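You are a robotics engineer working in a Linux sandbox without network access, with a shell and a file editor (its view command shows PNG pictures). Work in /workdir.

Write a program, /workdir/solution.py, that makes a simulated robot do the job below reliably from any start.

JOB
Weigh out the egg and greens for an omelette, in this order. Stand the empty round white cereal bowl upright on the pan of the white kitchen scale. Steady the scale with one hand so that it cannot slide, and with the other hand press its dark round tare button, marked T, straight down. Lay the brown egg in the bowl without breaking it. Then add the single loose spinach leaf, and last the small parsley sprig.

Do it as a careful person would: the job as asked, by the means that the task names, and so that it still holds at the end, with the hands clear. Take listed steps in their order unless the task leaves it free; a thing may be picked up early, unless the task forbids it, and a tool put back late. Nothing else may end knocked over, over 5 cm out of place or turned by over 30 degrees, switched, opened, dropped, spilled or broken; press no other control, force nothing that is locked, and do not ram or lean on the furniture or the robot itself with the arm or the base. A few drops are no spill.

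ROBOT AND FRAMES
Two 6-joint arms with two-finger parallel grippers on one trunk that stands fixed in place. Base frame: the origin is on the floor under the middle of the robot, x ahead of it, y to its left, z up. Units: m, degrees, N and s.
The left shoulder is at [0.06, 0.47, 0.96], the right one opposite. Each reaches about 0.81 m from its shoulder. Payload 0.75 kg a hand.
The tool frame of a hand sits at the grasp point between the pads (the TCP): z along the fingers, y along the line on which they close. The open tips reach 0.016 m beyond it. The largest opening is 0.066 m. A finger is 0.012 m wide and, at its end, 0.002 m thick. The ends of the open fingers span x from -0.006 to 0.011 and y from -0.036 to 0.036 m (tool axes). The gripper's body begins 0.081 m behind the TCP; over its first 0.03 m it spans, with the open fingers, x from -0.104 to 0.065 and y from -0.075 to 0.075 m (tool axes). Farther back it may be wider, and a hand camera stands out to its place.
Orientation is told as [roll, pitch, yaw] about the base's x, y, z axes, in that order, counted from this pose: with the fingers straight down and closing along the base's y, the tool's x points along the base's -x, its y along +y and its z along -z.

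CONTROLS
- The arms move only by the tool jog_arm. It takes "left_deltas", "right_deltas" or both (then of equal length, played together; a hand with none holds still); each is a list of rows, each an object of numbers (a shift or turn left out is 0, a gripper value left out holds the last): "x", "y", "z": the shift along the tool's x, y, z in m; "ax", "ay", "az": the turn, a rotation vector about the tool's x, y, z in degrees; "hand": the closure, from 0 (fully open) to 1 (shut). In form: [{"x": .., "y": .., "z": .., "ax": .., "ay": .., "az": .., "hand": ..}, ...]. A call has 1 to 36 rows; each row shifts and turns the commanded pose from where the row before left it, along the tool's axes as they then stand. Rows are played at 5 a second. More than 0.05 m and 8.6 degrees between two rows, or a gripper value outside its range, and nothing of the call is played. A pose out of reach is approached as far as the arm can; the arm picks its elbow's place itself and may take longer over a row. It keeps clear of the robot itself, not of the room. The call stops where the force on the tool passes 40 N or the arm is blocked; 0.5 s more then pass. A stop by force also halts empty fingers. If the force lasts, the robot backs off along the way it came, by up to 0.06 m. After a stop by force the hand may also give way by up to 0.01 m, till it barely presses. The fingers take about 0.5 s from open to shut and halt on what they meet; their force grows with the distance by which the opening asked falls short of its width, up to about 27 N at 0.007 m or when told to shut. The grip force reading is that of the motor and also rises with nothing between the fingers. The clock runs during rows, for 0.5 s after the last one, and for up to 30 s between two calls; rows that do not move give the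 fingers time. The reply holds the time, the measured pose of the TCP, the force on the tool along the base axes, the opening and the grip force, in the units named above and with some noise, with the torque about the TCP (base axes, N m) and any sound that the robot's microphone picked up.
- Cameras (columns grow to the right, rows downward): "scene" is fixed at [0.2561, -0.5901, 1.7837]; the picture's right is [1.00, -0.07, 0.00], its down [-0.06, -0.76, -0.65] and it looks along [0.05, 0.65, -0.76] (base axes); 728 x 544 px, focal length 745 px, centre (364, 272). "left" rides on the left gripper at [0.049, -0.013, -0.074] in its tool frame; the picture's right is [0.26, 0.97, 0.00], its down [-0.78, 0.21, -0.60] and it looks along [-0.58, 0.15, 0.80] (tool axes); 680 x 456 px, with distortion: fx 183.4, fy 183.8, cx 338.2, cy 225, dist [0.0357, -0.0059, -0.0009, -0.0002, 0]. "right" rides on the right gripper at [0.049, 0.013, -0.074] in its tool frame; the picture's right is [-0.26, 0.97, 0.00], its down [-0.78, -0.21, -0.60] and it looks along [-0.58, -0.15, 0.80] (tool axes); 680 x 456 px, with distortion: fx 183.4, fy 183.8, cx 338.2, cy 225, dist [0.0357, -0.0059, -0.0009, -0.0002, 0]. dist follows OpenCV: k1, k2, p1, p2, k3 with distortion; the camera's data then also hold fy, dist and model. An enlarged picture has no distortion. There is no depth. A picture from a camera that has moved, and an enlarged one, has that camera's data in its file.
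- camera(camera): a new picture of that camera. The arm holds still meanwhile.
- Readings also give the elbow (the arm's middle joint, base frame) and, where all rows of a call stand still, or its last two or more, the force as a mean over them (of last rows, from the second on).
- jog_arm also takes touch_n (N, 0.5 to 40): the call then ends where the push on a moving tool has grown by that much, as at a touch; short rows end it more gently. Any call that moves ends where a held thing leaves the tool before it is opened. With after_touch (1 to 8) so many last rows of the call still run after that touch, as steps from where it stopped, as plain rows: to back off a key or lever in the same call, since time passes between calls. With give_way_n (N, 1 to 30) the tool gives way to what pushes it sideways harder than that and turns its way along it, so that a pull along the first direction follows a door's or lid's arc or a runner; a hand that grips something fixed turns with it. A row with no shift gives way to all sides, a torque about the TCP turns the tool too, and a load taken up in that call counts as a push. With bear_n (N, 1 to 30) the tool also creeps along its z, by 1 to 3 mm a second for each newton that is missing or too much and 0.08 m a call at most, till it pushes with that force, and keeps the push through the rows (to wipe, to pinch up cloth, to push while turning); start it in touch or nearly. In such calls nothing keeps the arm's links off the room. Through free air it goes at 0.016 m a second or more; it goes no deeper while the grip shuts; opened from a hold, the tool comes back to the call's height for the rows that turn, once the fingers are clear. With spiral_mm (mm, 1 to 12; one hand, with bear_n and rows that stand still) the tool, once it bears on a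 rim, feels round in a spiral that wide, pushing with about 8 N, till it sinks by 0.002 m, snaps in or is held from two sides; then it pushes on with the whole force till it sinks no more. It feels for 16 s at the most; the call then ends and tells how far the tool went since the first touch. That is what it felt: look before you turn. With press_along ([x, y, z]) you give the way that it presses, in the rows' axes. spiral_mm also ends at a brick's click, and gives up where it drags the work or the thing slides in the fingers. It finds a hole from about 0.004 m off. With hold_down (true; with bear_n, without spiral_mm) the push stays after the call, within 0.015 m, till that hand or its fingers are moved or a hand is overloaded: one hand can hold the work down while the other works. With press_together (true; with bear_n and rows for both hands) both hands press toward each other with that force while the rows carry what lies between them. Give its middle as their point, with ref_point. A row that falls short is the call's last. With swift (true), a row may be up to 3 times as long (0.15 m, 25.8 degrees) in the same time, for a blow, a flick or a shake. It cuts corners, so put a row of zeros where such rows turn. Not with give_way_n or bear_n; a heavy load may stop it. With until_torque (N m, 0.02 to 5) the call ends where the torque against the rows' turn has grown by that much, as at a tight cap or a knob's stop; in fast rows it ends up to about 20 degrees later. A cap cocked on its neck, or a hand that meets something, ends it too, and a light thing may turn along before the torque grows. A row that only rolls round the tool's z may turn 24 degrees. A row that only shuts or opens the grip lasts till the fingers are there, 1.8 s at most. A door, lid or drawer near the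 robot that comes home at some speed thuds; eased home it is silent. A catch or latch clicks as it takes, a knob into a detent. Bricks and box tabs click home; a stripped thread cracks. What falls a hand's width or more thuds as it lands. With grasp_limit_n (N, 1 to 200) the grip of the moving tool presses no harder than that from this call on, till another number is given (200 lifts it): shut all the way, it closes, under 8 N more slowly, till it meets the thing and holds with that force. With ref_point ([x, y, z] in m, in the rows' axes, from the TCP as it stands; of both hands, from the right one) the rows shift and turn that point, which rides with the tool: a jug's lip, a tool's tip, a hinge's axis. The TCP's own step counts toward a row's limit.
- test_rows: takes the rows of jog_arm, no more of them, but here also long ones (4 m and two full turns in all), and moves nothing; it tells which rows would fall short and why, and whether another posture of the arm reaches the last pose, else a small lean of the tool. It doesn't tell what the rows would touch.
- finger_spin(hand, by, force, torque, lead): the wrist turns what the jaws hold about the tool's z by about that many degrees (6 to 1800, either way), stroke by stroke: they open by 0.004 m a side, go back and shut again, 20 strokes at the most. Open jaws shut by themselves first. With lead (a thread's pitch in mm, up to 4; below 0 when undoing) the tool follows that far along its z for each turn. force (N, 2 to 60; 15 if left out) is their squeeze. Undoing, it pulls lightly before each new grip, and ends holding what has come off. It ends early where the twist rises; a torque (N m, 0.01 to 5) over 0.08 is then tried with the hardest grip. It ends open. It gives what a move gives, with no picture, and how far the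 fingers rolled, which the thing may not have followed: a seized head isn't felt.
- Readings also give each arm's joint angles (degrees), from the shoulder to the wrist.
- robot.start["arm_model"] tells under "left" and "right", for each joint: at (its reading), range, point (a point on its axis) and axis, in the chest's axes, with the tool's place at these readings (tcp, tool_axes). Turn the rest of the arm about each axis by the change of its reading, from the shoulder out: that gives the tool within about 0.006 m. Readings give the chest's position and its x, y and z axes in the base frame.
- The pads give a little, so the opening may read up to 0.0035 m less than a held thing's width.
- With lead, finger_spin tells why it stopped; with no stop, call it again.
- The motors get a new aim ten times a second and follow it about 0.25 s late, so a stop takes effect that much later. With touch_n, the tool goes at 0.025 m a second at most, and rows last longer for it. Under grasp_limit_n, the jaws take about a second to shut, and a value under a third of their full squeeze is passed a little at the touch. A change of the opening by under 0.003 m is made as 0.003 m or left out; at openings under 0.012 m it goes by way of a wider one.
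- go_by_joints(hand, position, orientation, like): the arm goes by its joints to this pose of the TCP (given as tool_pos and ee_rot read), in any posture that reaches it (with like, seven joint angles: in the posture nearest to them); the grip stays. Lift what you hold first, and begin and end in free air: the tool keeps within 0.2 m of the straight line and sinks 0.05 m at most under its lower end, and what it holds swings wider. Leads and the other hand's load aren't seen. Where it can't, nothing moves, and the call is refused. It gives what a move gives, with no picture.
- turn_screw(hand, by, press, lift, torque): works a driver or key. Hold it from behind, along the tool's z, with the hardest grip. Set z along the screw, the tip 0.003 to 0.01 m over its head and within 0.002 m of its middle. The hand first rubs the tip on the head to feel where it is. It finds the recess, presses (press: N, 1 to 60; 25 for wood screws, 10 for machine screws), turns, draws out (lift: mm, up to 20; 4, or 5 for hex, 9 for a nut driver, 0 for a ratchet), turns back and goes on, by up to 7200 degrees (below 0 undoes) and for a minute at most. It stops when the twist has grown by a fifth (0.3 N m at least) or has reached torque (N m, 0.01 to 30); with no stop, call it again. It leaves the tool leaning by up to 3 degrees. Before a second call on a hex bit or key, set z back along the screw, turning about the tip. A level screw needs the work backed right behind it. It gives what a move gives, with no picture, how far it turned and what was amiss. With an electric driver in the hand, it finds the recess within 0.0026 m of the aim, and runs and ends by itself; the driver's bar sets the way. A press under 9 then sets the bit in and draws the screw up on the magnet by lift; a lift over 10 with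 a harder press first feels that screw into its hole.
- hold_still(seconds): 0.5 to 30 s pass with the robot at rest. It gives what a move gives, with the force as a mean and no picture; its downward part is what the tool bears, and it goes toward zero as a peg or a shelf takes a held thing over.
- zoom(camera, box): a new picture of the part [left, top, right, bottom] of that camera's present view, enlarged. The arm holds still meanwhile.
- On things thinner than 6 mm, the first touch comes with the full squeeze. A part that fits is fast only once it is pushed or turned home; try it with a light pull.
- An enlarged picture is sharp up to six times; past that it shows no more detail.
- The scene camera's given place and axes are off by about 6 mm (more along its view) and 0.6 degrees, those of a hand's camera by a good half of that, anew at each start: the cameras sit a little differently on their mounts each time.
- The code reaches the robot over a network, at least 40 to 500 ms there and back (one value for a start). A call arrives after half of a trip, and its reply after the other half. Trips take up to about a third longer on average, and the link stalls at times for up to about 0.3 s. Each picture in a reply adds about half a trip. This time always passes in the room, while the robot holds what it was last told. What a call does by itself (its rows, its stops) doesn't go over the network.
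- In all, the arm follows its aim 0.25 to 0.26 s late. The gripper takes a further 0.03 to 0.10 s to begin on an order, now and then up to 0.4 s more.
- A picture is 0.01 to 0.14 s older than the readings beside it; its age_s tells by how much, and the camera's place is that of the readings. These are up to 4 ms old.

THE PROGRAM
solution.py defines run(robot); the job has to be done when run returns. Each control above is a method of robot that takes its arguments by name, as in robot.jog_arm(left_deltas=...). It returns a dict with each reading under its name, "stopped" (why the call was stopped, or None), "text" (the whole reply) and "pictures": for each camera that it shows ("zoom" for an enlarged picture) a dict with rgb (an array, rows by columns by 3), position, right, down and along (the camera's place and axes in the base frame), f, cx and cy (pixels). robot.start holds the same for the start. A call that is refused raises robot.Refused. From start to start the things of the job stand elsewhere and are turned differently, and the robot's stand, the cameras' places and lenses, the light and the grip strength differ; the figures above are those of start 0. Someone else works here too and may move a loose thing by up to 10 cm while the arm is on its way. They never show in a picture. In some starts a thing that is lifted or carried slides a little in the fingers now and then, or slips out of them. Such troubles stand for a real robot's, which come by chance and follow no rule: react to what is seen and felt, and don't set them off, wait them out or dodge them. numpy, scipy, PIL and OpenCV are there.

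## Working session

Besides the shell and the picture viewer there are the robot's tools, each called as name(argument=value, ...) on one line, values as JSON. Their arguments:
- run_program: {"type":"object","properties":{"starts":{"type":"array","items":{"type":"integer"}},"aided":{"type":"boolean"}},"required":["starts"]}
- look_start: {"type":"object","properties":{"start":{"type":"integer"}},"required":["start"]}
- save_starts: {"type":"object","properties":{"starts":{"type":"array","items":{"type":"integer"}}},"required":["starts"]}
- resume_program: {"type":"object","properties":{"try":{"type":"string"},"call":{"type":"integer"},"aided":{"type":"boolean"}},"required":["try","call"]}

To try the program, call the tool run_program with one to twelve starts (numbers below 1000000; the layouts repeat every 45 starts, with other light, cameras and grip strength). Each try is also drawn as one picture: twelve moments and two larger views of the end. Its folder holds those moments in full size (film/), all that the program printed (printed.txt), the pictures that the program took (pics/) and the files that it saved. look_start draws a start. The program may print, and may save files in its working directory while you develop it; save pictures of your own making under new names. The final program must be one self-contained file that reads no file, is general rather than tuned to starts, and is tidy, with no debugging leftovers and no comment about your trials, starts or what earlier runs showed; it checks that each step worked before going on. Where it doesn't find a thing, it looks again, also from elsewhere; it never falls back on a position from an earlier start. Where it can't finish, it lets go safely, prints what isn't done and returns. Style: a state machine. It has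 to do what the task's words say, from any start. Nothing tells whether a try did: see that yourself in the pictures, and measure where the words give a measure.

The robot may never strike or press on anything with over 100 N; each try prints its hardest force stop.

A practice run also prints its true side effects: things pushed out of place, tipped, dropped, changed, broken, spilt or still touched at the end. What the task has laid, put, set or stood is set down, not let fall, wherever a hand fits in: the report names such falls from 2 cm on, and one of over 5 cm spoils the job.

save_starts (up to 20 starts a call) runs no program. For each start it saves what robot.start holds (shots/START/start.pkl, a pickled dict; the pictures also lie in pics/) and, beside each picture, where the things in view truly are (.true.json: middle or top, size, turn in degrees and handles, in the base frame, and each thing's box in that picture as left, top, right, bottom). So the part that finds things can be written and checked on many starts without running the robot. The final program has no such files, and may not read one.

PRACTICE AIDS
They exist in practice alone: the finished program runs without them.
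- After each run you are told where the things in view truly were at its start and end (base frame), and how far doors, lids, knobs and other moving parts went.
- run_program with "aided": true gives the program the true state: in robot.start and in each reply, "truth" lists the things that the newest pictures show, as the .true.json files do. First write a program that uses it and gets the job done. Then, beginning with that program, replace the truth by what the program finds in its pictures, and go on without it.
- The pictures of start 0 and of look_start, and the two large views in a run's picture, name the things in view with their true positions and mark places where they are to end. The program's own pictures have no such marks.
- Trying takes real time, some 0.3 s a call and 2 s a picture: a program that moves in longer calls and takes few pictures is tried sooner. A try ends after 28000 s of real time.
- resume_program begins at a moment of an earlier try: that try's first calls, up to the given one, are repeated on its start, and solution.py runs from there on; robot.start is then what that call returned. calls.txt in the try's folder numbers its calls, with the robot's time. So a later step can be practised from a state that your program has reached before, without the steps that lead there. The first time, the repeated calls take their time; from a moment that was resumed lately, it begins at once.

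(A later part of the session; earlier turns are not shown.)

```bash
cd /workdir && cat src/00_head.py src/20_arm.py
```

```text
"""Weigh out an egg, a spinach leaf and a parsley sprig in a tared bowl.

The scene camera finds the things. Each arm is calibrated against the scale with its own camera,
which then guides every grasp. A state machine works through the steps and checks each of them.
Lengths are in metres and angles in radians unless a name says otherwise.
"""
from dataclasses import dataclass, replace
from enum import Enum, auto
from functools import lru_cache, partial
from itertools import chain, product

import cv2
import numpy as np
from scipy import ndimage
from scipy.optimize import least_squares
from scipy.spatial import ConvexHull
from scipy.spatial.distance import cdist
from scipy.spatial.transform import Rotation

# ---------------------------------------------------------------- the things

COUNTER = 0.900
WORK_AREA = np.array([[0.17, -0.52], [0.74, 0.56]])

SCALE_TOP = COUNTER + 0.018
SCALE_HALF = np.array([0.110, 0.085])
SCALE_SLAB = 0.0058
# Places on the scale's face: u runs from its middle toward the display, v toward the button's side.
PAN = np.array([-0.018, 0.0])
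PAN_HALF = np.array([0.070, 0.073])
BUTTON = np.array([0.0865, 0.055])
BUTTON_RADIUS = 0.009
BUTTON_TOP = SCALE_TOP + 0.003
DISPLAY = np.array([0.087, 0.0])
DISPLAY_HALF = np.array([0.012, 0.030])

BOWL_HEIGHT = 0.068
RIM_RADIUS = 0.074
FOOT_RADIUS = 0.030
BOWL_FLOOR = 0.008
# The middle of the bowl's wall as radius and height above the foot, from the floor to the rim.
BOWL_WALL = np.array([[0.0, 0.0045], [0.030, 0.0045], [0.039, 0.010], [0.050, 0.019], [0.060, 0.0295],
                      [0.066, 0.040], [0.070, 0.052], [0.073, 0.065]])
WALL_HALF = 0.0035


@dataclass(frozen=True)
class Food:
    name: str
    middle: float        # height of its middle over what it lies on
    half_height: float
    heaped: float        # how high over the bowl's floor it comes to lie on what is there before it
    area: float          # as seen from above
    bite: float          # how far the fingertips reach past its middle
    squeeze: float       # N
    skew: float          # how far from square across it the fingers hold it best
    turn_cost: float     # of gripping it a radian off that
    lean_cost: float     # of the fingers leaning by a radian
    tilt_cost: float     # of one fingertip standing a radian higher than the other
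    grips: tuple         # how far from the best place along it it may be taken


EGG = Food("egg", 0.020, 0.021, 0.0, 0.00178, 0.012, 8.0, 0.0, 1.6, 4.0, 12.0, (0.0,))
SPINACH = Food("spinach leaf", 0.005, 0.004, 0.016, 0.00165, 0.003, 2.5, 0.18, 25.0, 45.0, 200.0, (0.0,))
PARSLEY = Food("parsley sprig", 0.019, 0.015, 0.024, 0.00190, 0.013, 4.5, -0.17, 6.0, 4.0, 15.0,
               (-0.032, -0.009, 0.0, 0.009, 0.032))
FOODS = (EGG, SPINACH, PARSLEY)

# ---------------------------------------------------------------- the robot

SHOULDERS = {"left": np.array([0.06, 0.47, 0.96]), "right": np.array([0.06, -0.47, 0.96])}
SHOULDER, ELBOW, PITCH = 1, 2, 4
UPPER_ARM = np.array([0.06, 0.0, 0.30])
FOREARM = 0.30
HAND = 0.20
TIP = 0.016
TIP_MIDDLE = 0.0025
TIP_HALF_WIDTH = 0.006
FULL_OPENING = 0.066
FULL_SQUEEZE = 200.0
CAMERA = np.array([0.049, 0.0, -0.074])
FINGERS_DOWN = np.diag([-1.0, 1.0, -1.0])

# ---------------------------------------------------------------- geometry

UP = np.array([0.0, 0.0, 1.0])


def rot_x(angle):
    c, s = np.cos(angle), np.sin(angle)
    return np.array([[1.0, 0.0, 0.0], [0.0, c, -s], [0.0, s, c]])


def rot_y(angle):
    c, s = np.cos(angle), np.sin(angle)
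    return np.array([[c, 0.0, s], [0.0, 1.0, 0.0], [-s, 0.0, c]])


def rot_z(angle):
    c, s = np.cos(angle), np.sin(angle)
    return np.array([[c, -s, 0.0], [s, c, 0.0], [0.0, 0.0, 1.0]])


def turn(vector):
    return Rotation.from_rotvec(vector).as_matrix()


def turn_of(matrix):
    return Rotation.from_matrix(matrix).as_rotvec()


def heading(angle):
    return np.stack([np.cos(angle), np.sin(angle)], -1)


def bearing(vector):
    return np.arctan2(vector[1], vector[0])


def wrap(angle):
    return (angle + np.pi) % (2 * np.pi) - np.pi


def at(xy, z):
    """The point or points xy at height z."""
    xy = np.asarray(xy, float)[..., :2]
    return np.concatenate([xy, np.broadcast_to(z, xy.shape[:-1])[..., None]], -1)


def norm(vector):
    return np.linalg.norm(vector, axis=-1)


def degrees(low, high, step):
    """Angles from low to high degrees, in radians."""
    return np.radians(np.arange(low, high + step / 2, step))


def rings(*radii, count=8):
    """The origin and points on circles about it."""
    spokes = heading(np.arange(count) * 2 * np.pi / count)
    return np.vstack([np.zeros((1, 2))] + [radius * spokes for radius in radii])


def closure(opening):
    return float(np.clip(1 - opening / FULL_OPENING, 0, 1))


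class Setback(Exception):
    """A step did not go as planned."""


# ---------------------------------------------------------------- kinematics

@dataclass
class Pose:
    point: np.ndarray
    axes: np.ndarray

    def shifted(self, vector):
        return Pose(self.point + vector, self.axes)

    def carry(self, local):
        return self.point + np.asarray(local) @ self.axes.T

    def local(self, points):
        return (np.asarray(points) - self.point) @ self.axes

    def toward(self, other, share):
        return Pose(self.point + share * (other.point - self.point),
                    self.axes @ turn(share * turn_of(self.axes.T @ other.axes)))

    def gap(self, other):
        return norm(other.point - self.point), norm(turn_of(self.axes.T @ other.axes))


def read_pose(reply, side):
    turned = Rotation.from_euler("xyz", reply[f"{side}_ee_rot"], degrees=True).as_matrix()
    return Pose(np.array(reply[f"{side}_tool_pos"]), turned @ FINGERS_DOWN)


def arm_points(side, joints):
    """Elbow, wrist and the tool's pose."""
    waist = rot_z(joints[0])
    elbow = SHOULDERS[side] + waist @ rot_y(joints[SHOULDER]) @ UPPER_ARM
    forearm = waist @ rot_y(joints[SHOULDER] + joints[ELBOW])
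    wrist = elbow + FOREARM * forearm[:, 2]
    axes = forearm @ rot_z(joints[3]) @ rot_y(joints[PITCH]) @ rot_z(joints[5])
    return elbow, wrist, Pose(wrist + HAND * axes[:, 2], axes)


def forward(side, joints):
    return arm_points(side, joints)[2]


def inverse(side, pose):
    """Joints with the elbow up; a pose out of reach gives the stretched arm."""
    wrist = pose.point - HAND * pose.axes[:, 2] - SHOULDERS[side]
    upper, kink = norm(UPPER_ARM), np.arctan2(UPPER_ARM[0], UPPER_ARM[2])
    bend = np.arccos(np.clip((wrist @ wrist - upper ** 2 - FOREARM ** 2) / (2 * upper * FOREARM), -1, 1))
    waist = bearing(wrist)
    shoulder = (np.arctan2(norm(wrist[:2]), wrist[2]) - kink
                - np.arctan2(FOREARM * np.sin(bend), upper + FOREARM * np.cos(bend)))
    rest = (rot_z(waist) @ rot_y(shoulder + bend + kink)).T @ pose.axes
    return np.array([waist, shoulder, bend + kink, np.arctan2(rest[1, 2], rest[0, 2]),
                     np.arccos(np.clip(rest[2, 2], -1, 1)), np.arctan2(rest[2, 1], -rest[2, 0])])


def tool_axes(facing, lean=0.0, lean_toward=None):
    """Fingers down with the camera looking toward the bearing facing, then their tips swung out by lean."""
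    toward = facing if lean_toward is None else lean_toward
    return rot_z(toward) @ rot_y(-lean) @ rot_z(facing - toward) @ FINGERS_DOWN


def rows_between(start, goal):
    """Rows for jog_arm that take the command from one pose to the other."""
    distance, angle = start.gap(goal)
    count = int(max(distance / 0.048, angle / np.radians(8.4))) + 1
    poses = [start.toward(goal, share) for share in np.linspace(0, 1, count + 1)]
    steps = [np.r_[a.local(b.point), np.degrees(turn_of(a.axes.T @ b.axes))] for a, b in zip(poses, poses[1:])]
    return [dict(zip(("x", "y", "z", "ax", "ay", "az"), map(float, step))) for step in steps]


# ---------------------------------------------------------------- an arm

class Arm:
    """Moves one arm in true coordinates: corrects its readings and takes up its joints' friction.

    Things are approached and left by the shoulder alone. At the counter's height that is a
    vertical move, and no other joint has to turn round on the way.
    """

    # How far a command must lead each joint to move it.
    DRAG = np.radians([0.15, 1.0, 0.35, 0.2, 0.25, 0.2])
    JOINT_LOW = np.radians([-150, -85, 25, -150, 15, -168])
    JOINT_HIGH = np.radians([150, 66, 160, 150, 123, 168])
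    # With a straighter elbow, the friction of shoulder and elbow together reads like a collision.
    STRETCHED = np.radians(49)

    def __init__(self, robot, side):
        self.robot, self.side, self.shoulder = robot, side, SHOULDERS[side]
        self.mount, self.clicks = None, 0
        self.forget()
        self.drag, self.lead = self.DRAG.copy(), np.zeros(6)
        self.take(robot.start)
        self.home = inverse(side, Pose(self.shoulder + [0.26, 0.0, 0.19], FINGERS_DOWN))

    def take(self, reply):
        self.read = read_pose(reply, self.side)
        self.joints = inverse(self.side, self.read)
        self.opening = reply[f"{self.side}_opening"]
        self.borne = reply[f"{self.side}_wrist_force"][2]
        self.clicks += "click" in str(reply.get("heard", ""))

    @property
    def pose(self):
        return self.pose_at(self.joints)

    def pose_at(self, joints):
        return forward(self.side, joints + self.offsets).shifted(self.shift)

    def joints_for(self, pose):
        return inverse(self.side, pose.shifted(-self.shift)) - self.offsets

    def reaches(self, pose):
        joints = self.joints_for(pose)
        return bool(np.all((joints > self.JOINT_LOW) & (joints < self.JOINT_HIGH)))

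    def outward(self, xy):
        return bearing(xy[:2] - self.shoulder[:2])

    def distance(self, xy):
        return norm(np.asarray(xy)[..., :2] - self.shoulder[:2])

    def raised(self, joints, height):
        return joints - np.eye(6)[SHOULDER] * height / self.distance(self.pose_at(joints).point)

    def over(self, pose, height):
        return self.raised(self.joints_for(pose), height)

    def folded(self, joints):
        """Joint positions that lead from these to an unstretched arm, by the shoulder and then by the elbow."""
        bend = self.STRETCHED - joints[ELBOW]
        if bend < np.radians(1):
            return [joints]
        corner = joints - bend / 2 * (np.eye(6)[SHOULDER] - np.eye(6)[PITCH])
        return [joints, np.minimum(corner, self.JOINT_HIGH), corner + bend * (np.eye(6)[ELBOW] - np.eye(6)[PITCH])]

    def viewpoint(self, target, distance, lean=0.0, swerve=0.0):
        """Joints with which the camera sees the target from the distance, as steeply as the arm can."""
        toward = self.outward(target) + swerve
        sight = CAMERA + distance * rot_y(np.radians(-7))[:, 2]
        for lean in np.arange(lean, np.radians(62), np.radians(3)):
            axes = tool_axes(toward, lean)
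            joints = self.joints_for(Pose(target - axes @ sight, axes))
            if joints[ELBOW] > self.STRETCHED and joints[PITCH] < self.JOINT_HIGH[PITCH]:
                break
        return self.folded(joints)[-1]

    # ---- moving

    def jog(self, rows, **options):
        for first in range(0, len(rows), 36):
            reply = self.robot.jog_arm(**{f"{self.side}_deltas": rows[first:first + 36]}, **options)
            self.take(reply)
            trace("  jog", self.side, reply["time"], len(rows), self.pose.point, "L %.3f" % norm(arm_points(self.side, self.joints)[1] - self.shoulder), "F %.0f" % norm(reply[self.side + "_wrist_force"]), reply[self.side + "_wrist_force"][2], "o", self.opening, reply.get("heard") or "", "STOP " + reply["stopped"][:230] if reply["stopped"] else "", dev_note(self, reply))
            if reply["stopped"]:
                self.lead = np.zeros(6)
                raise Setback(f"the {self.side} arm was " + reply["stopped"].split(";")[0])

    def follow(self, path, opening=None):
        """Go through the joint positions, one for each row, with the command leading them as needed."""
        joints, rows, before = self.joints, [], np.clip(self.lead / self.drag, -1, 1)
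        command = forward(self.side, joints + self.lead)
        for target in np.clip(path, self.JOINT_LOW, self.JOINT_HIGH):
            self.lead = np.clip(self.lead + 4 * (target - joints), -self.drag, self.drag)
            if target[ELBOW] < self.STRETCHED:
                pair = [SHOULDER, ELBOW]
                self.lead[pair] *= np.abs(target - joints)[pair] > 1e-4
            joints, goal = target, forward(self.side, target + self.lead)
            rows += rows_between(command, goal)
            command = goal
        if opening is not None:
            rows[-min(3, len(rows)) if opening > self.opening else 0]["hand"] = closure(opening)
        self.jog(rows)
        if np.max(np.abs(joints - self.joints)) > np.radians(6):
            raise Setback(f"the {self.side} arm did not get where it was sent")
        # What a joint falls short by after it has turned round tells its drag.
        after = self.lead / self.drag
        lesson = (np.abs(after - before) > 1.9) * after * (joints - self.joints)
        self.drag = np.clip(self.drag + 0.3 * lesson, 0.5 * self.DRAG, 1.8 * self.DRAG)
        self.lead = after * self.drag
        trace("     miss", np.degrees(joints - self.joints).round(2), "drag", np.degrees(self.drag).round(2), after.round(1))

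    def paced(self, corners, step):
        """Joint positions for the rows of a way through the corners that begins and ends gently."""
        poses = [self.pose_at(joints) for joints in corners]
        gaps = np.array([a.gap(b) for a, b in zip(poses, poses[1:])])
        rows = np.r_[0.0, np.cumsum(np.max(gaps / [step, np.radians(250 * step)], 1) + 1e-9)]
        shares = np.linspace(0, 1, int(rows[-1]) + 3)[1:]
        shares += 0.4 * (shares ** 2 * (3 - 2 * shares) - shares)
        return list(np.array([np.interp(shares * rows[-1], rows, joint) for joint in np.transpose(corners)]).T)

    def glide(self, joints, step=0.015, opening=None):
        self.follow(self.paced([self.joints, joints], step), opening)

    def rise(self, height, step=0.012):
        end = self.pose.point[2] + height
        for _ in range(3):
            self.glide(self.raised(self.joints, end - self.pose.point[2]), step)
            if end - self.pose.point[2] < max(0.2 * height, 0.005):
                break

    def descend(self, pose, heights):
        """Come down toward the pose through the heights over it, as long as nothing is in the way."""
        for height in heights:
            self.glide(self.over(pose, height), 0.008)
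            if self.pose.point[2] > pose.point[2] + height + 0.009:
                raise Setback("something is in the fingers' way")

    def nudge(self, height):
        """Shift the command by the shoulder alone, however far that takes it from the hand."""
        command = self.joints + self.lead
        goal = self.raised(command, height)
        self.jog(rows_between(forward(self.side, command), forward(self.side, goal)))
        self.lead = goal - self.joints

    @property
    def push(self):
        """How far the command lies under the hand, beyond what friction takes up."""
        return (self.lead - self.drag)[SHOULDER] * self.distance(self.pose.point)

    def lower(self, end, push, stride=0.004):
        """Feel down to the height end; tell whether something holds the hand up against the push."""
        while self.push < push:
            left = self.pose.point[2] - self.push - end
            if left < 0.0005:
                return False
            self.nudge(-min(stride, left))
        return True

    def wipe(self, way, force):
        """Draw the fingertips along the way while they bear on what is under them."""
        start, end = self.joints, self.joints_for(self.pose.shifted(way))
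        step = (forward(self.side, end).point - forward(self.side, start).point) @ self.read.axes / 10
        self.jog([dict(zip("xyz", map(float, step)))] * 10, bear_n=force, press_along=list(-self.read.axes[2]))
        self.lead = np.zeros(6)

    def set_opening(self, opening):
        self.jog([{"hand": closure(opening)}, {}])

    def grip(self, force):
        self.jog([{"hand": 1.0}, {}], grasp_limit_n=force)
        self.settle()

    def settle(self):
        """Wait for the fingers to come to rest."""
        for _ in range(5):
            opening = self.opening
            self.jog([{}])
            if opening - self.opening < 0.0005:
                break

    def scrape_shut(self, force):
        """Shut fingers whose tips rest on something, easing off them until they slide and at last lift."""
        height, sliding = self.pose.point[2], False
        self.nudge(self.push + 0.25 * self.drag[SHOULDER] * self.distance(self.pose.point))
        self.jog([{"hand": 1.0}], grasp_limit_n=force)
        for _ in range(30):
            opening = self.opening
            if sliding:
                self.jog([{}])
            elif self.pose.point[2] < height + 0.0005:
                self.nudge(0.002)
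            else:
                break
            sliding = opening - self.opening > 0.0005

    # ---- seeing

    def raw_view(self, points):
        """A picture by the hand's camera, enlarged to the points if they are in view."""
        lens, first = View(self.robot.start["pictures"][self.side]), read_pose(self.robot.start, self.side)
        lens.position = self.read.carry(first.local(lens.position))
        lens.axes = lens.axes @ first.axes @ self.read.axes.T
        box = self.corrected(lens).box(points)
        if box is None:
            return View(self.robot.camera(camera=self.side)["pictures"][self.side])
        return View(self.robot.zoom(camera=self.side, box=box)["pictures"]["zoom"])

    def corrected(self, view):
        pose = self.pose
        view.position = pose.carry(self.read.local(view.position) + (0.0 if self.mount is None else self.mount))
        view.axes = view.axes @ self.read.axes @ pose.axes.T
        return view

    def look(self, xy, reach, z=SCALE_TOP):
        view = self.corrected(self.raw_view(at(xy[:2] + reach * heading(degrees(0, 330, 30)), z)))
        trace("  look", self.side, dev_keep(view))
        return view

    # ---- calibration

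    def forget(self):
        self.offsets, self.shift, self.sightings = np.zeros(6), np.zeros(3), []

    def measure_mount(self):
        """Find where the camera sits from how it sees the open fingertips."""
        around_tips = self.pose.carry([[x, y, TIP] for x in (-0.02, 0.03) for y in (-0.06, 0.06)])
        self.mount = find_mount(self.raw_view(around_tips), self.read.point, self.read.axes, self.opening)
        trace("mount", self.side, self.mount)
        if self.mount is not None:
            self.forget()

    def calibrate(self, scale, bowl):
        """Learn the joints' offsets from one more look at the scale."""
        view = self.look(scale.xy, 0.16 if self.sightings else 0.19)
        seen, covariance, score = sight_scale(view, scale, bowl)
        trace("sight", self.side, score, (seen[:3] - np.r_[scale.xy, SCALE_TOP]) * 1000, np.degrees(seen[3:]))
        if score < 0.5:
            return
        pose = self.pose
        floor = np.diag([0.001] * 3 + [np.radians(0.25)] * 3) ** 2
        sightings = self.sightings + [(self.joints, pose.local(seen[:3]), pose.axes.T @ turn(seen[3:]),
                                       at(scale.xy, SCALE_TOP), np.linalg.inv(np.linalg.cholesky(covariance + floor)))]
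        working = inverse(self.side, Pose(self.shoulder + [0.45, 0.0, 0.0], FINGERS_DOWN))

        def residuals(values):
            offsets, shift = values[:6], at(values[6:], 0.0)
            # However far the joints are off, the fingertips mostly are so by millimetres only.
            drift = forward(self.side, working + offsets).point - forward(self.side, working).point
            misses = [offsets / np.radians(4), shift[:2] / 0.012, drift / 0.012]
            for joints, point, axes, middle, weight in sightings:
                hand = forward(self.side, joints + offsets).shifted(shift)
                misses.append(weight @ np.r_[hand.carry(point) - middle, turn_of(hand.axes @ axes)])
            return np.concatenate(misses)

        result = least_squares(residuals, np.r_[self.offsets, self.shift[:2]], x_scale=0.01)
        trace("calibrate", self.side, 2 * result.cost, np.degrees(result.x[:6]).round(1), result.x[6:] * 1000)
        if 2 * result.cost < 30 + 15 * len(sightings):
            self.offsets, self.shift, self.sightings = result.x[:6], at(result.x[6:], 0.0), sightings
```

```bash
cd /workdir && cat src/30_plan.py
```

```text
# ---------------------------------------------------------------- room for the hand

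# Rail, motor, camera and wrist of the gripper, in tool axes.
GRIPPER_BOXES = (((-0.030, -0.075, -0.101), (0.030, 0.075, -0.073)),
                 ((-0.115, -0.027, -0.134), (-0.050, 0.027, -0.083)),
                 ((0.038, -0.030, -0.094), (0.065, 0.030, -0.069)),
                 ((-0.030, -0.030, -0.230), (0.030, 0.030, -0.110)))
ROOMY = 0.012
RELAY_COST = 6.0
WORST_COST = 40.0


def box_surface(low, high, spacing):
    ticks = [np.linspace(a, b, int(np.ceil((b - a) / spacing)) + 1) for a, b in zip(low, high)]
    points = np.stack(np.meshgrid(*ticks), -1).reshape(-1, len(low))
    return points[np.any((points == low) | (points == high), 1)]


@lru_cache(maxsize=None)
def gripper_surface(opening_mm, spacing=0.007):
    """Points on the gripper, in tool axes."""
    parts = [box_surface(low, high, 1.3 * spacing) for low, high in GRIPPER_BOXES]
    for back in np.arange(0.0, 0.086, 0.7 * spacing):
        middle = np.interp(back, [0.0, 0.06], [TIP_MIDDLE, 0.0])
        half = np.interp(back, [0.0, 0.03, 0.06], [TIP_HALF_WIDTH, 0.016, 0.028])
        thick = np.interp(back, [0.0, 0.02, 0.046, 0.06], [0.003, 0.011, 0.022, 0.026])
        section = box_surface((middle - half, 0.0), (middle + half, thick), spacing) + [0.0, opening_mm / 2000]
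        parts += [at(section * [1, side], TIP - back) for side in (-1, 1)]
    return np.vstack(parts)


@lru_cache(maxsize=None)
def wall_distances():
    """Distance from the bowl's wall for each millimetre of radius and height."""
    wall = np.vstack([np.linspace(a, b, 12) for a, b in zip(BOWL_WALL, BOWL_WALL[1:])])
    grid = np.stack(np.meshgrid(*[np.arange(140) * 0.001] * 2, indexing="ij"), -1)
    return norm(grid[:, :, None] - wall).min(-1) - WALL_HALF


def bowl_balls(foot):
    spokes = heading(degrees(0, 345, 15))
    return np.vstack([np.c_[foot + at(radius * spokes, z), np.full(len(spokes), 0.005)] for radius, z in BOWL_WALL[1:]])


def arm_balls(arm, pose, opening=0.0):
    """Balls that cover an arm's gripper and forearm at the pose, with room to spare."""
    elbow, wrist, _ = arm_points(arm.side, arm.joints_for(pose))
    hand = pose.carry(gripper_surface(round(1000 * opening), 0.022))
    return np.vstack([np.c_[hand, np.full(len(hand), 0.02)], np.c_[np.linspace(wrist, elbow, 8), np.full(8, 0.06)]])


def in_hand(pose, balls):
    return np.c_[pose.local(balls[:, :3]), balls[:, 3]]


def lowest_tip(axes):
    """The point of the shut fingertips, in tool axes, that first meets a level surface."""
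    corners = np.array([[TIP_MIDDLE + x * TIP_HALF_WIDTH, y * 0.002, TIP] for x, y in product((-1, 1), repeat=2)])
    heights = corners @ axes[2]
    return np.average(corners, 0, np.exp((heights.min() - heights) / 0.0007))


@dataclass
class Room:
    """What stands on the counter.

    The fingertips may touch whatever is no higher than floor. The bowl counts as larger by berth.
    """
    scale: Scale
    bowl: np.ndarray
    balls: np.ndarray
    floor: float = COUNTER
    berth: float = 0.0

    def also(self, balls):
        return replace(self, balls=np.vstack([self.balls, balls]))

    def distance(self, points, tips=False):
        beyond = np.concatenate([np.abs(self.scale.local(points)) - SCALE_HALF, points[..., 2:] - SCALE_TOP], -1)
        scale = norm(np.maximum(beyond, 0)) + np.minimum(beyond.max(-1), 0)
        distance = np.minimum(points[..., 2] - COUNTER + tips, scale + tips * (self.floor >= SCALE_TOP))
        if self.bowl is not None:
            offset = points - self.bowl
            radius, height = np.clip(np.rint([1000 * norm(offset[..., :2]), 1000 * offset[..., 2]]), 0, 139).astype(int)
            distance = np.minimum(distance, wall_distances()[radius, height] - self.berth)
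        if len(self.balls):
            flat = points.reshape(-1, 3)
            gaps = (cdist(flat, self.balls[:, :3]) - self.balls[:, 3]).min(1)
            distance = np.minimum(distance, gaps.reshape(distance.shape))
        return distance

    def gap(self, balls, tips=False):
        return np.min(self.distance(balls[..., :3], tips) - balls[..., 3], -1)

    def clearance(self, pose, opening, touching=True):
        local = gripper_surface(round(1000 * opening), 0.007 if touching else 0.012)
        points = pose.carry(local)
        top = max(SCALE_TOP + BOWL_HEIGHT, np.max(self.balls[:, 2] + self.balls[:, 3], initial=0.0))
        near = points[:, 2] < top + 0.04
        return np.min(self.distance(points[near], touching & (local[near, 2] > TIP - 0.025)), initial=0.04)

    def crowding(self, pose, opening):
        """The cost of coming down to the pose so near to other things."""
        least = ROOMY
        for height in (0.0, 0.02, 0.045):
            least = min(least, self.clearance(pose.shifted(height * UP), opening))
            if least < 0.001:
                return np.inf
        return ((ROOMY - least) / 0.005) ** 2


# ---------------------------------------------------------------- choosing poses

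@dataclass
class Choice:
    """A pose for an arm, the opening with which it goes there, and what speaks against it."""
    cost: float
    arm: Arm = None
    pose: Pose = None
    opening: float = 0.0
    detail: object = None

    def __bool__(self):
        return bool(self.cost < WORST_COST)


def cheapest(choices):
    return min(choices, key=lambda choice: choice.cost, default=Choice(np.inf))


def strain(arm, points, axes, laden=False):
    """The cost of stretching the arm to the poses."""
    stretch = norm(points - HAND * axes[..., 2] - arm.shoulder - arm.shift)
    easy, unit, most = (0.555, 0.011, 0.587) if laden else (0.56, 0.02, 0.605)
    return np.where(stretch < most, (np.maximum(stretch - easy, 0) / unit) ** 2.5, np.inf)


def choose(arm, room, points, axes, costs, openings, further=None, laden=False):
    """The cheapest pose that the arm reaches with room for its hand; its detail is its index."""
    costs = costs + strain(arm, points, axes, laden)
    openings = np.broadcast_to(openings, costs.shape)
    best = Choice(WORST_COST)
    for k in np.argsort(costs):
        if costs[k] >= best.cost - 0.05:
            break
        pose = Pose(points[k], axes[k])
        if not arm.reaches(pose):
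            continue
        cost = costs[k] + room.crowding(pose, openings[k])
        if further and cost < best.cost:
            cost += further(k, pose)
        if cost < best.cost:
            best = Choice(cost, arm, pose, float(openings[k]), k)
    return best


def stances(outward, spins, leans, swerves=(0.0,)):
    """Tool axes that lean about the bearing outward and are spun about the fingers; and their three angles."""
    angles = [(spin, lean, swerve) for spin, lean, swerve in product(spins, leans, swerves) if lean or not swerve]
    axes = [tool_axes(outward + swerve + spin, lean, outward + swerve) for spin, lean, swerve in angles]
    return np.array(axes), *np.transpose(angles)


def plan_touch(arm, room, points, costs, lean_scale, grain, further=None):
    """A pose in which the shut fingertips come down on one of the points; its detail is that one's index."""
    axes, spins, leans, swerves = stances(arm.outward(points[0]), degrees(-120, 120, 30 * grain),
                                          degrees(0, 56, 4 * grain), degrees(-60, 60, 15 * grain))
    tips = np.array([a @ lowest_tip(a) for a in axes])
    costs = np.add.outer(costs, (leans / lean_scale) ** 2 + 0.15 * spins ** 2 + 0.3 * swerves ** 2)
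    best = choose(arm, replace(room, floor=SCALE_TOP, berth=0.004), (points[:, None] - tips).reshape(-1, 3),
                  np.tile(axes, (len(points), 1, 1)), costs.ravel(), 0.0, further)
    return replace(best, detail=best.detail // len(axes)) if best else best


# Places on the scale's casing, off its pan, for the steadying hand; and what speaks against each.
STEADY_PLACES = np.array([[0.090, -0.064], [0.072, -0.068], [-0.105, 0.052], [-0.105, -0.052], [-0.105, 0.0]])
STEADY_COSTS = np.array([0.0, 0.3, 3.0, 3.0, 3.5])


def plan_press(arm, room):
    return plan_touch(arm, room, at(room.scale.place(BUTTON), BUTTON_TOP)[None], np.zeros(1), np.radians(16), 1)


def plan_tare(arms, room, steady_costs):
    """The pressing arm's pose, with the steadying arm's as its detail."""
    places = at(room.scale.place(STEADY_PLACES), SCALE_TOP)
    plans = []
    for presser, holder in (arms, arms[::-1]):
        press = plan_press(presser, room)
        if press.cost < cheapest(plans).cost and press:
            beside = room.also(arm_balls(presser, press.pose))
            steady = plan_touch(holder, beside, places, steady_costs, np.radians(35), 2)
            plans.append(replace(press, cost=press.cost + steady.cost, detail=steady))
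    return cheapest(plans)


def best_hold(food, seen):
    """The place on the food at which the fingers hold it best."""
    if food is SPINACH:
        # A little toward the stalk.
        spread = (seen.outline - seen.xy) @ heading(seen.angle)
        return seen.xy + np.clip(spread.min() + spread.max(), -0.0045, 0.0045) * heading(seen.angle)
    # The parsley's first ball lies in its thickest tuft.
    return seen.balls[0, :2] if food is PARSLEY else seen.xy


def plan_food_grasp(arm, room, food, seen, bias=0.0):
    """A grasp across the food; its detail is the width that the fingers should find."""
    options, middle = [], best_hold(food, seen)
    offsets = seen.outline - middle
    tilts = [tilt for tilt in degrees(-24, 24, 8) if food.tilt_cost * tilt ** 2 < 5]
    for swing, place in product(degrees(-90, 80, 10), food.grips):
        angle = seen.angle + food.skew + swing
        along, across = heading(angle), heading(angle + np.pi / 2)
        strip = offsets[np.abs(offsets @ along - place) < 0.009] @ across
        cost = food.turn_cost * swing ** 2 + min((place / 0.005) ** 2, 7.0)
        if len(strip) < 20 or np.ptp(strip) > 0.058 or cost > 12:
            continue
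        width = np.ptp(strip)
        grip = at(middle + place * along + (strip.min() + strip.max()) / 2 * across, seen.floor + food.middle)
        cost += (max(width - 0.043, 0) / 0.008) ** 2 + (max(0.026 - width, 0) / 0.005) ** 2
        for facing in (angle, angle + np.pi):
            spin = wrap(facing - arm.outward(seen.xy))
            for lean, tilt in product(degrees(-45, 45, 7.5), tilts):
                axes = rot_z(facing) @ rot_x(tilt + bias) @ rot_y(-lean) @ FINGERS_DOWN
                if food is SPINACH:
                    # Only the lowest part of the fingertips gets hold of the leaf's edge.
                    point = at(grip, seen.floor) - axes @ lowest_tip(axes) - 0.006 * at(axes[:, 2], 0.0)
                else:
                    point = grip - axes @ [TIP_MIDDLE, 0.0, TIP - food.bite]
                opening = min(width + 0.022, FULL_OPENING)
                tip_drop = axes[2] @ [TIP_MIDDLE, 0.0, TIP] - np.abs(axes[2, :2]) @ [TIP_HALF_WIDTH, opening / 2]
                point[2] = max(point[2], seen.floor + 0.001 - tip_drop)
                leaning = min(food.lean_cost * lean ** 2, 12 + 4 * lean ** 2)
                awkward = leaning + food.tilt_cost * tilt ** 2 + 0.05 * spin ** 4
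                options.append((point, axes, cost + awkward, opening, width))
    if not options:
        return Choice(np.inf)
    points, axes, costs, openings, widths = map(np.array, zip(*options))
    best = choose(arm, replace(room, floor=seen.floor), points, axes, costs, openings)
    return replace(best, detail=widths[best.detail]) if best else best


RIM_GRIP = np.array([0.0693, 0.053])
RIM_LEAN = np.radians(16)
RIM_SAG = np.radians(6)
RIM_OPENING = 0.042


def rim_pose(arm, foot, inward, lean):
    """Fingers astride the bowl's wall, at the place from which its middle lies toward the bearing inward."""
    sideways = -np.pi / 2 if arm.side == "left" else np.pi / 2
    axes = tool_axes(inward + sideways, lean, inward)
    return Pose(foot + at(-RIM_GRIP[0] * heading(inward), RIM_GRIP[1]) - TIP_MIDDLE * axes[:, 0], axes)


def plan_rim(arm, room, feet, costs, lean, further=None):
    """A hold on the rim of the bowl standing at one of the feet; its detail is that foot."""
    swerves = degrees(-60, 60, 15)
    poses = [rim_pose(arm, foot, arm.outward(foot) + swerve, lean) for foot in feet for swerve in swerves]
    best = choose(arm, replace(room, bowl=None), np.array([pose.point for pose in poses]),
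                  np.array([pose.axes for pose in poses]), np.add.outer(costs, swerves ** 2).ravel(), RIM_OPENING,
                  further and (lambda k, _: further(k // len(swerves))), laden=True)
    return replace(best, detail=feet[best.detail // len(swerves)]) if best else best


def plan_release(arm, room, food, load, opening):
    """Where in the bowl to let go of the food, whose balls load gives in tool axes: as low as it goes."""
    outward = arm.outward(room.bowl)
    axes, spins, leans, _ = stances(outward, degrees(-150, 150, 30), degrees(0, 54, 6))
    offsets = (rings(0.006, 0.011, 0.016) if food is EGG else rings(0.010, 0.020, 0.030)) @ rot_z(outward)[:2, :2].T
    middle = np.average(load[:, :3], 0, load[:, 3] ** 2)
    middles = np.repeat(room.bowl + at(offsets, BOWL_HEIGHT + 0.05), len(axes), 0)
    axes = np.tile(axes, (len(offsets), 1, 1))
    costs = np.tile(2 * leans ** 2 + 0.1 * spins ** 2, len(offsets))
    near = np.isfinite(strain(arm, at(middles, room.bowl[2] + 0.02) - axes @ middle, axes))
    middles, axes, costs = middles[near], axes[near], costs[near]
    if not len(costs):
        return Choice(np.inf)
    spread = np.einsum("nij,bj->nbi", axes, load[:, :3] - middle)
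    inside = replace(room, balls=room.balls[norm(room.balls[:, :2] - room.bowl[:2]) < RIM_RADIUS])
    for _ in range(10):
        middles[:, 2] -= np.maximum((inside.distance(middles[:, None] + spread) - load[:, 3]).min(1), 0)
    if food is EGG:
        # At the far side of the bowl's floor, where it leaves room for the greens.
        costs = costs + np.minimum((norm(middles[:, :2] - room.bowl[:2] - 0.016 * heading(outward)) / 0.009) ** 2, 3.0)
    # No part of it should come near enough to the rim to catch on it.
    widest = np.max(norm((middles[:, None] + spread - room.bowl)[..., :2]) + load[:, 3], 1)
    costs = costs + (np.maximum(widest - 0.055, 0) / 0.005) ** 2
    lifts = np.array([0.0, 0.003, 0.007] if food is EGG else [0.0, 0.005, 0.010, 0.016])
    middles = (middles + lifts[:, None, None] * UP).reshape(-1, 3)
    axes, costs = np.tile(axes, (len(lifts), 1, 1)), np.add.outer(300 * lifts, costs).ravel()
    height = np.maximum(middles[:, 2] - room.bowl[2] - BOWL_FLOOR - food.middle, 0)
    costs += (height / (0.005 if food is EGG else 0.011)) ** 2
    return choose(arm, room, middles - axes @ middle, axes, costs, opening)


def reach_cost(arm, bowl):
    """Roughly what it costs the arm to lay something in the bowl; far out, its leaning hand meets the rim."""
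    distance = arm.distance(bowl)
    return (max(distance - 0.565, 0) / 0.03) ** 2 + (max(distance - 0.622, 0) / 0.008) ** 2


def plan_bowl_on_pan(arm, arms, room, foods):
    """The bowl on the pan, as near its middle as reaching it, the button and its inside allows."""
    offsets = rings(0.011, 0.022, 0.033, count=12)
    feet = at(room.scale.place(PAN) + offsets, SCALE_TOP)
    costs = (norm(offsets) / 0.012) ** 2 + 12 * (norm(offsets) > 0.025)
    for k, foot in enumerate(feet):
        handed_on = RELAY_COST + min(reach_cost(other, foot) for other in arms)
        for seen in foods:
            direct = min(reach_cost(other, foot) + (max(other.distance(seen.xy) - 0.57, 0) / 0.04) ** 2
                         for other in arms)
            costs[k] += 0.6 * min(direct, handed_on)

    @lru_cache(maxsize=None)
    def pressing(k):
        return min(min(plan_press(other, replace(room, bowl=feet[k])).cost for other in arms), 20)

    return plan_rim(arm, room, feet, costs - costs.min(), RIM_LEAN + RIM_SAG, pressing)


def taring_cost(arms, room, foods):
    """What it will cost to tare the scale once the bowl stands on it."""
    bowl = cheapest(plan_bowl_on_pan(arm, arms, room, foods) for arm in arms)
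    tare = bowl and plan_tare(arms, replace(room, bowl=bowl.detail), STEADY_COSTS)
    return min(tare.cost, WORST_COST)


def spots_within(hull, margin):
    grid = np.stack(np.meshgrid(np.arange(*WORK_AREA[:, 0], 0.015), np.arange(-0.25, 0.25, 0.015)), -1).reshape(-1, 2)
    return grid[np.all(grid @ hull.equations[:, :2].T + hull.equations[:, 2] < -margin, 1)]


def plan_bowl_relay(giver, taker, room, hull):
    """A place on the counter or the scale from which the other arm can take the bowl on."""
    spots = spots_within(hull, FOOT_RADIUS)
    on_scale = np.all(np.abs(room.scale.local(spots) - PAN) < PAN_HALF - FOOT_RADIUS + 0.006, 1)
    feet, costs = [], []
    for foot in at(spots, np.where(on_scale, SCALE_TOP, COUNTER))[taker.distance(spots) < 0.69]:
        gap = replace(room, bowl=None, floor=foot[2]).gap(bowl_balls(foot), True)
        if gap > 0.004:
            feet.append(foot)
            costs.append((max(0.02 - gap, 0) / 0.008) ** 2)
    if not feet:
        return Choice(np.inf)

    @lru_cache(maxsize=None)
    def taking(k):
        # The bowl may come to stand a little farther off than planned.
        foot = feet[k] + at(0.008 * heading(taker.outward(feet[k])), 0.0)
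        return plan_rim(taker, room, foot[None], np.zeros(1), RIM_LEAN).cost

    return plan_rim(giver, room, np.array(feet), np.array(costs), RIM_LEAN + RIM_SAG, taking)


def plan_food_relay(grasp, taker, room, food, seen, hull):
    """A place on the counter from which the other arm can take the food on; its detail is the food lying there."""
    options = []
    for xy, angle in product(spots_within(hull, 0.022), degrees(-150, 180, 30)):
        far = max(taker.distance(xy) - 0.55, 0)
        if far < 0.13 and grasp.arm.distance(xy) < 0.7:
            askew = np.sin(seen.angle + angle - taker.outward(xy)) ** 2
            cost = food.lean_cost * (far / 0.15) ** 2 + 15 * far * askew * food.turn_cost + 0.1 * angle ** 2
            point = at(xy, COUNTER) + rot_z(angle) @ (grasp.pose.point - at(seen.xy, seen.floor))
            options.append((point, rot_z(angle) @ grasp.pose.axes, cost, np.r_[xy, angle]))
    if not options:
        return Choice(np.inf)
    points, axes, costs, places = map(np.array, zip(*options))

    def laid(k):
        return seen.moved(places[k, :2], places[k, 2], COUNTER)

    def hemmed_in(k, _):
        gap = room.gap(laid(k).balls, True)
        return (max(0.03 - gap, 0) / 0.012) ** 2 if gap > 0.005 else np.inf

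    best = choose(grasp.arm, room, points, axes, costs, grasp.opening, hemmed_in)
    if not best:
        return best
    taken = plan_food_grasp(taker, room, food, laid(best.detail))
    return replace(best, cost=0.5 * best.cost + taken.cost, detail=laid(best.detail))


def plan_drag(arm, room, food, seen, hull):
    """A touch on the food by which it is drawn into the open; its detail is the fingertips' way."""
    def hemmed_in(end):
        gap = room.gap(seen.moved(end, 0.0, COUNTER).balls, True)
        return (max(0.045 - gap, 0) / 0.012) ** 2 + (norm(end - seen.xy) / 0.05) ** 2

    way = at(min(spots_within(hull, 0.022), key=hemmed_in) - seen.xy, 0.0)
    places = seen.balls[:8, :2]
    room = replace(room, floor=seen.floor)

    def drawing(_, pose):
        poses = [pose.shifted(share * way) for share in (0.0, 0.5, 1.0)]
        return max(strain(arm, pose.point, pose.axes) + room.crowding(pose, 0.0) for pose in poses)

    touch = plan_touch(arm, room, at(places, seen.floor + food.middle + food.half_height),
                       (norm(places - seen.xy) / 0.015) ** 2, np.radians(35), 2, drawing)
    return replace(touch, detail=way)


# ---------------------------------------------------------------- bringing the button within reach

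# How far the scale may be shifted and turned from where it stood.
SCALE_LEEWAY = np.array([0.043, np.radians(25)])
# How far from the scale's middle the counter's friction acts on it.
SCALE_FOOTING = 0.094


def displacement(before, after):
    return np.r_[after.xy - before.xy, wrap(after.angle - before.angle)]


def leeway_used(shoved):
    return np.max([norm(shoved[:2]), abs(shoved[2])] / SCALE_LEEWAY)


def plan_shove(arms, room, foods, shoved):
    """The push on the scale's side after which it is easiest to tare; its detail is the fingertips' way."""
    things = room.balls if room.bowl is None else np.vstack([room.balls, bowl_balls(room.bowl)])
    plans = []
    for place, outward in zip(*box_edges(np.zeros(2), SCALE_HALF, 0.028, 0.055)):
        curl, scale = (place[1] * outward[0] - place[0] * outward[1]) / SCALE_FOOTING ** 2, room.scale
        while leeway_used(shoved + displacement(room.scale, scale)) < 1:
            scale = Scale(scale.place(-0.001 * outward), scale.angle + 0.001 * curl)
        if scale is room.scale or np.any(np.all(np.abs(scale.local(things)) < SCALE_HALF + 0.015, 1)):
            continue
        after = replace(room, scale=scale)
        start = at(room.scale.place(place + 0.016 * outward), COUNTER + 0.005)
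        way = at(scale.place(place), start[2]) - start

        def ending(arm, _, pose):
            pose = pose.shifted(way)
            return strain(arm, pose.point, pose.axes) + replace(after, floor=SCALE_TOP).crowding(pose, 0.0)

        push = cheapest(plan_touch(arm, room, start[None], np.zeros(1), np.radians(35), 2, partial(ending, arm))
                        for arm in arms)
        if push:
            plans.append(replace(push, cost=0.3 * push.cost + taring_cost(arms, after, foods), detail=way))
            trace("shove", place, scale, dev_say(push), plans[-1].cost)
    return cheapest(plans)


# ---------------------------------------------------------------- ways through the air

def travel(arm, end, room, load=None, opening=None, step=0.028):
    """Take the arm to the joint position end, rising over whatever is in the way of its hand or its load."""
    leaving, arriving = arm.folded(arm.joints), arm.folded(end)[::-1]
    if norm(end - arm.joints) < np.radians(6):
        leaving, arriving = [arm.joints], [end]
    way = np.linspace(leaving[-1], arriving[0], 17)
    heights = np.array([arm.pose_at(joints).point[2] for joints in way])
    lifts = np.maximum(np.linspace(heights[0], heights[-1], len(way)) - heights, 0)
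    width = max(arm.opening, opening or 0.0)

    def free(joints):
        pose = arm.pose_at(joints)
        return (room.clearance(pose, width, False) > 0.024
                and (load is None or room.gap(np.c_[pose.carry(load[:, :3]), load[:, 3]]) > 0.028))

    for k, joints in enumerate(way):
        while lifts[k] < 0.16 and not free(arm.raised(joints, lifts[k])):
            lifts[k] += 0.01
    lifts = ndimage.uniform_filter1d(ndimage.maximum_filter1d(lifts, 5), 3)
    middle = [way[0]] + [arm.raised(joints, lift) for joints, lift in zip(way, lifts)] + [way[-1]]
    legs = list(zip(leaving, leaving[1:])) + [middle] + list(zip(arriving, arriving[1:]))
    arm.follow([joints for leg in legs for joints in arm.paced(leg, step)], opening)
```

```bash
cd /workdir && cat dev/e18.py; cat dev/dr.py; cat build.py; cat dev/lint.py
```

```text
import random
def run(robot):
    job = Job(robot)
    H = {State.SURVEY: job.survey, State.CALIBRATE: job.calibrate, State.NEXT: job.next_step, State.SHOVE: job.shove, State.LOOK: job.look, State.PICK: job.pick,
         State.DRAG: job.drag, State.PLACE: job.place, State.RECOVER: job.recover}
    job.done |= {READY, TARE, EGG}
    def until(state, stop):
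        path = []
        while not stop(state):
            if state in (State.LEAVE, State.END): return state, path
            trace("=====", state.name, dev_watch(getattr(job.step, "name", "cereal bowl"))); path.append(state.name[:2])
            try: state = H[state]()
            except (Setback, robot.Refused) as e:
                trace("SETBACK", e); path.append("!" + str(e)[-22:]); job.tries[job.step] += 1
                state = State.RECOVER if job.tries[job.step] < 10 else State.LEAVE
        return state, path
    def truth(food):
        r = [t for t in robot.camera(camera="scene")["truth"] if t["name"] == food.name]
        return r[0] if r else dict(centre=[0, 0, 0], tilt=-1, yaw=0)
    state = State.SURVEY
    for food in (SPINACH, PARSLEY):
        picked = lambda s: s is State.PLACE and job.step is food or food in job.done
        state, path = until(state, picked)
        home = job.foods[food].xy
        for k in range(6):
            if state is not State.PLACE or job.step is not food: break
            arm = job.hold.grasp.arm
            a = bearing(home - job.bowl[:2]) + random.uniform(-0.35, 0.35); r = random.uniform(0.105, 0.135)
            xy = job.bowl[:2] + r * heading(a)
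            axes = tool_axes(arm.outward(xy) + random.uniform(-1.2, 1.2), random.uniform(0.1, 0.4), arm.outward(xy))
            mid = np.average(job.hold.load[:, :3], 0, job.hold.load[:, 3] ** 2)
            try:
                job.bring(arm, arm.folded(arm.joints_for(Pose(at(xy, 1.012) - axes @ mid, axes)))[-1])
                arm.set_opening(FULL_OPENING); arm.jog([{}, {}])
            except Setback: pass
            job.tries[food] = 1
            job.free_hands(); job.send_home(*job.arms); t = truth(food); c = np.array(t["centre"])
            out = (np.abs(job.scale.local(c)) - SCALE_HALF).max()
            state, path = until(State.NEXT, picked)
            trace("RESULT", food.name[:4], "bowl %.0f scale %.0f z %.0f tilt %d" % (1000 * norm(c[:2] - job.bowl[:2]), 1000 * out, 1000 * c[2] - 900, t["tilt"]), "IN BOWL" if food in job.done else "OK" if state is State.PLACE else "FAIL", " ".join(path))
        job.tries[food] = 0
        if state is State.PLACE: state, path = until(state, lambda s: food in job.done)
        job.done.add(food); job.free_hands(); state = State.NEXT
    job.send_home(*job.arms)
import sys,glob,re,numpy as np
for d in sorted(glob.glob('/workdir/runs/%s*'%sys.argv[1])):
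    L=open(d+'/log.txt').read().splitlines()
    for i,l in enumerate(L):
        if l.startswith('===== DRAG'):
            j=next((k for k in range(i+1,len(L)) if L[k].startswith("=====")),len(L))
            J=[x for x in L[i:j] if x.startswith('  jog') and '|' in x]
            def tr(x): return np.array(re.search(r'\| \[(.*?)\]',x)[1].split(','),float)
            def tc(x): return np.array(re.search(r'\[(.*?)\]',x)[1].split(),float)
            m=[k for k,x in enumerate(J) if re.search(r'jog \w+ \S+ 10 ',x) and tc(x)[2]<0.99]
            s=L[i+1][:140]
            if m:
                k=m[-1]; s+=' | z %.1f->%.1f hand %s food %s Fz %s'%(1000*tc(J[k-1])[2]-916,1000*tc(J[k])[2]-916,(1000*(tc(J[k])-tc(J[k-1])))[:2].round(),(1000*(tr(J[-1])-tr(J[0]))).round(),[re.search(r'F \d+ (\S+)',x)[1][:4] for x in J[k-1:k+1]])
            print(d[-7:],i,l[11:15],s)
import glob,sys,re
final='final' in sys.argv
extra=[a for a in sys.argv[1:] if a.endswith('.py')]
parts=[]
for f in sorted(glob.glob('/workdir/src/*.py'))+extra:
    if final and 'dev' in f.split('/')[-1]: continue
    t=open(f).read()
    if final: t=''.join(l for l in t.splitlines(True) if not l.lstrip().startswith('trace('))
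    parts.append(t.rstrip('\n')+'\n')
open('/workdir/solution.py','w').write('\n\n'.join(parts))
compile(open('/workdir/solution.py').read(),'solution.py','exec')
print('built',sum(p.count('\n') for p in parts),'lines')
import ast,re,collections
t=open('/workdir/solution.py').read();tree=ast.parse(t)
loads=collections.Counter()
for n in ast.walk(tree):
    if isinstance(n,ast.Name) and isinstance(n.ctx,ast.Load): loads[n.id]+=1
    if isinstance(n,ast.Attribute) and isinstance(n.ctx,ast.Load): loads[n.attr]+=1
for n in ast.walk(tree):
    if isinstance(n,(ast.FunctionDef,ast.ClassDef)) and not loads[n.name] and not n.name.startswith('__'): print('unused def',n.name)
    if isinstance(n,(ast.Import,ast.ImportFrom)):
        for a in n.names:
            if not loads[a.asname or a.name]: print('unused import',a.name)
    if isinstance(n,ast.Name) and isinstance(n.ctx,ast.Store) and not loads[n.id] and n.id!='_': print('unused name',n.id,n.lineno)
    if isinstance(n,ast.Attribute) and isinstance(n.ctx,ast.Store) and not loads[n.attr]: print('unused attr',n.attr,n.lineno)
    if isinstance(n,ast.FunctionDef):
        l={m.id for m in ast.walk(n) if isinstance(m,ast.Name) and isinstance(m.ctx,ast.Load)}
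        s={m.id for m in ast.walk(n) if isinstance(m,ast.Name) and isinstance(m.ctx,ast.Store)}|{a.arg for a in n.args.args}
        u=s-l-{'_','self'}
        if u: print('unused local',n.name,u)
for i,l in enumerate(t.splitlines(),1):
    if len(l)>120: print(i,len(l),l.strip()[:150])
    if re.search(r'trace|dev_|truth|trial|practice|open\(',l): print('??',i,l)
```

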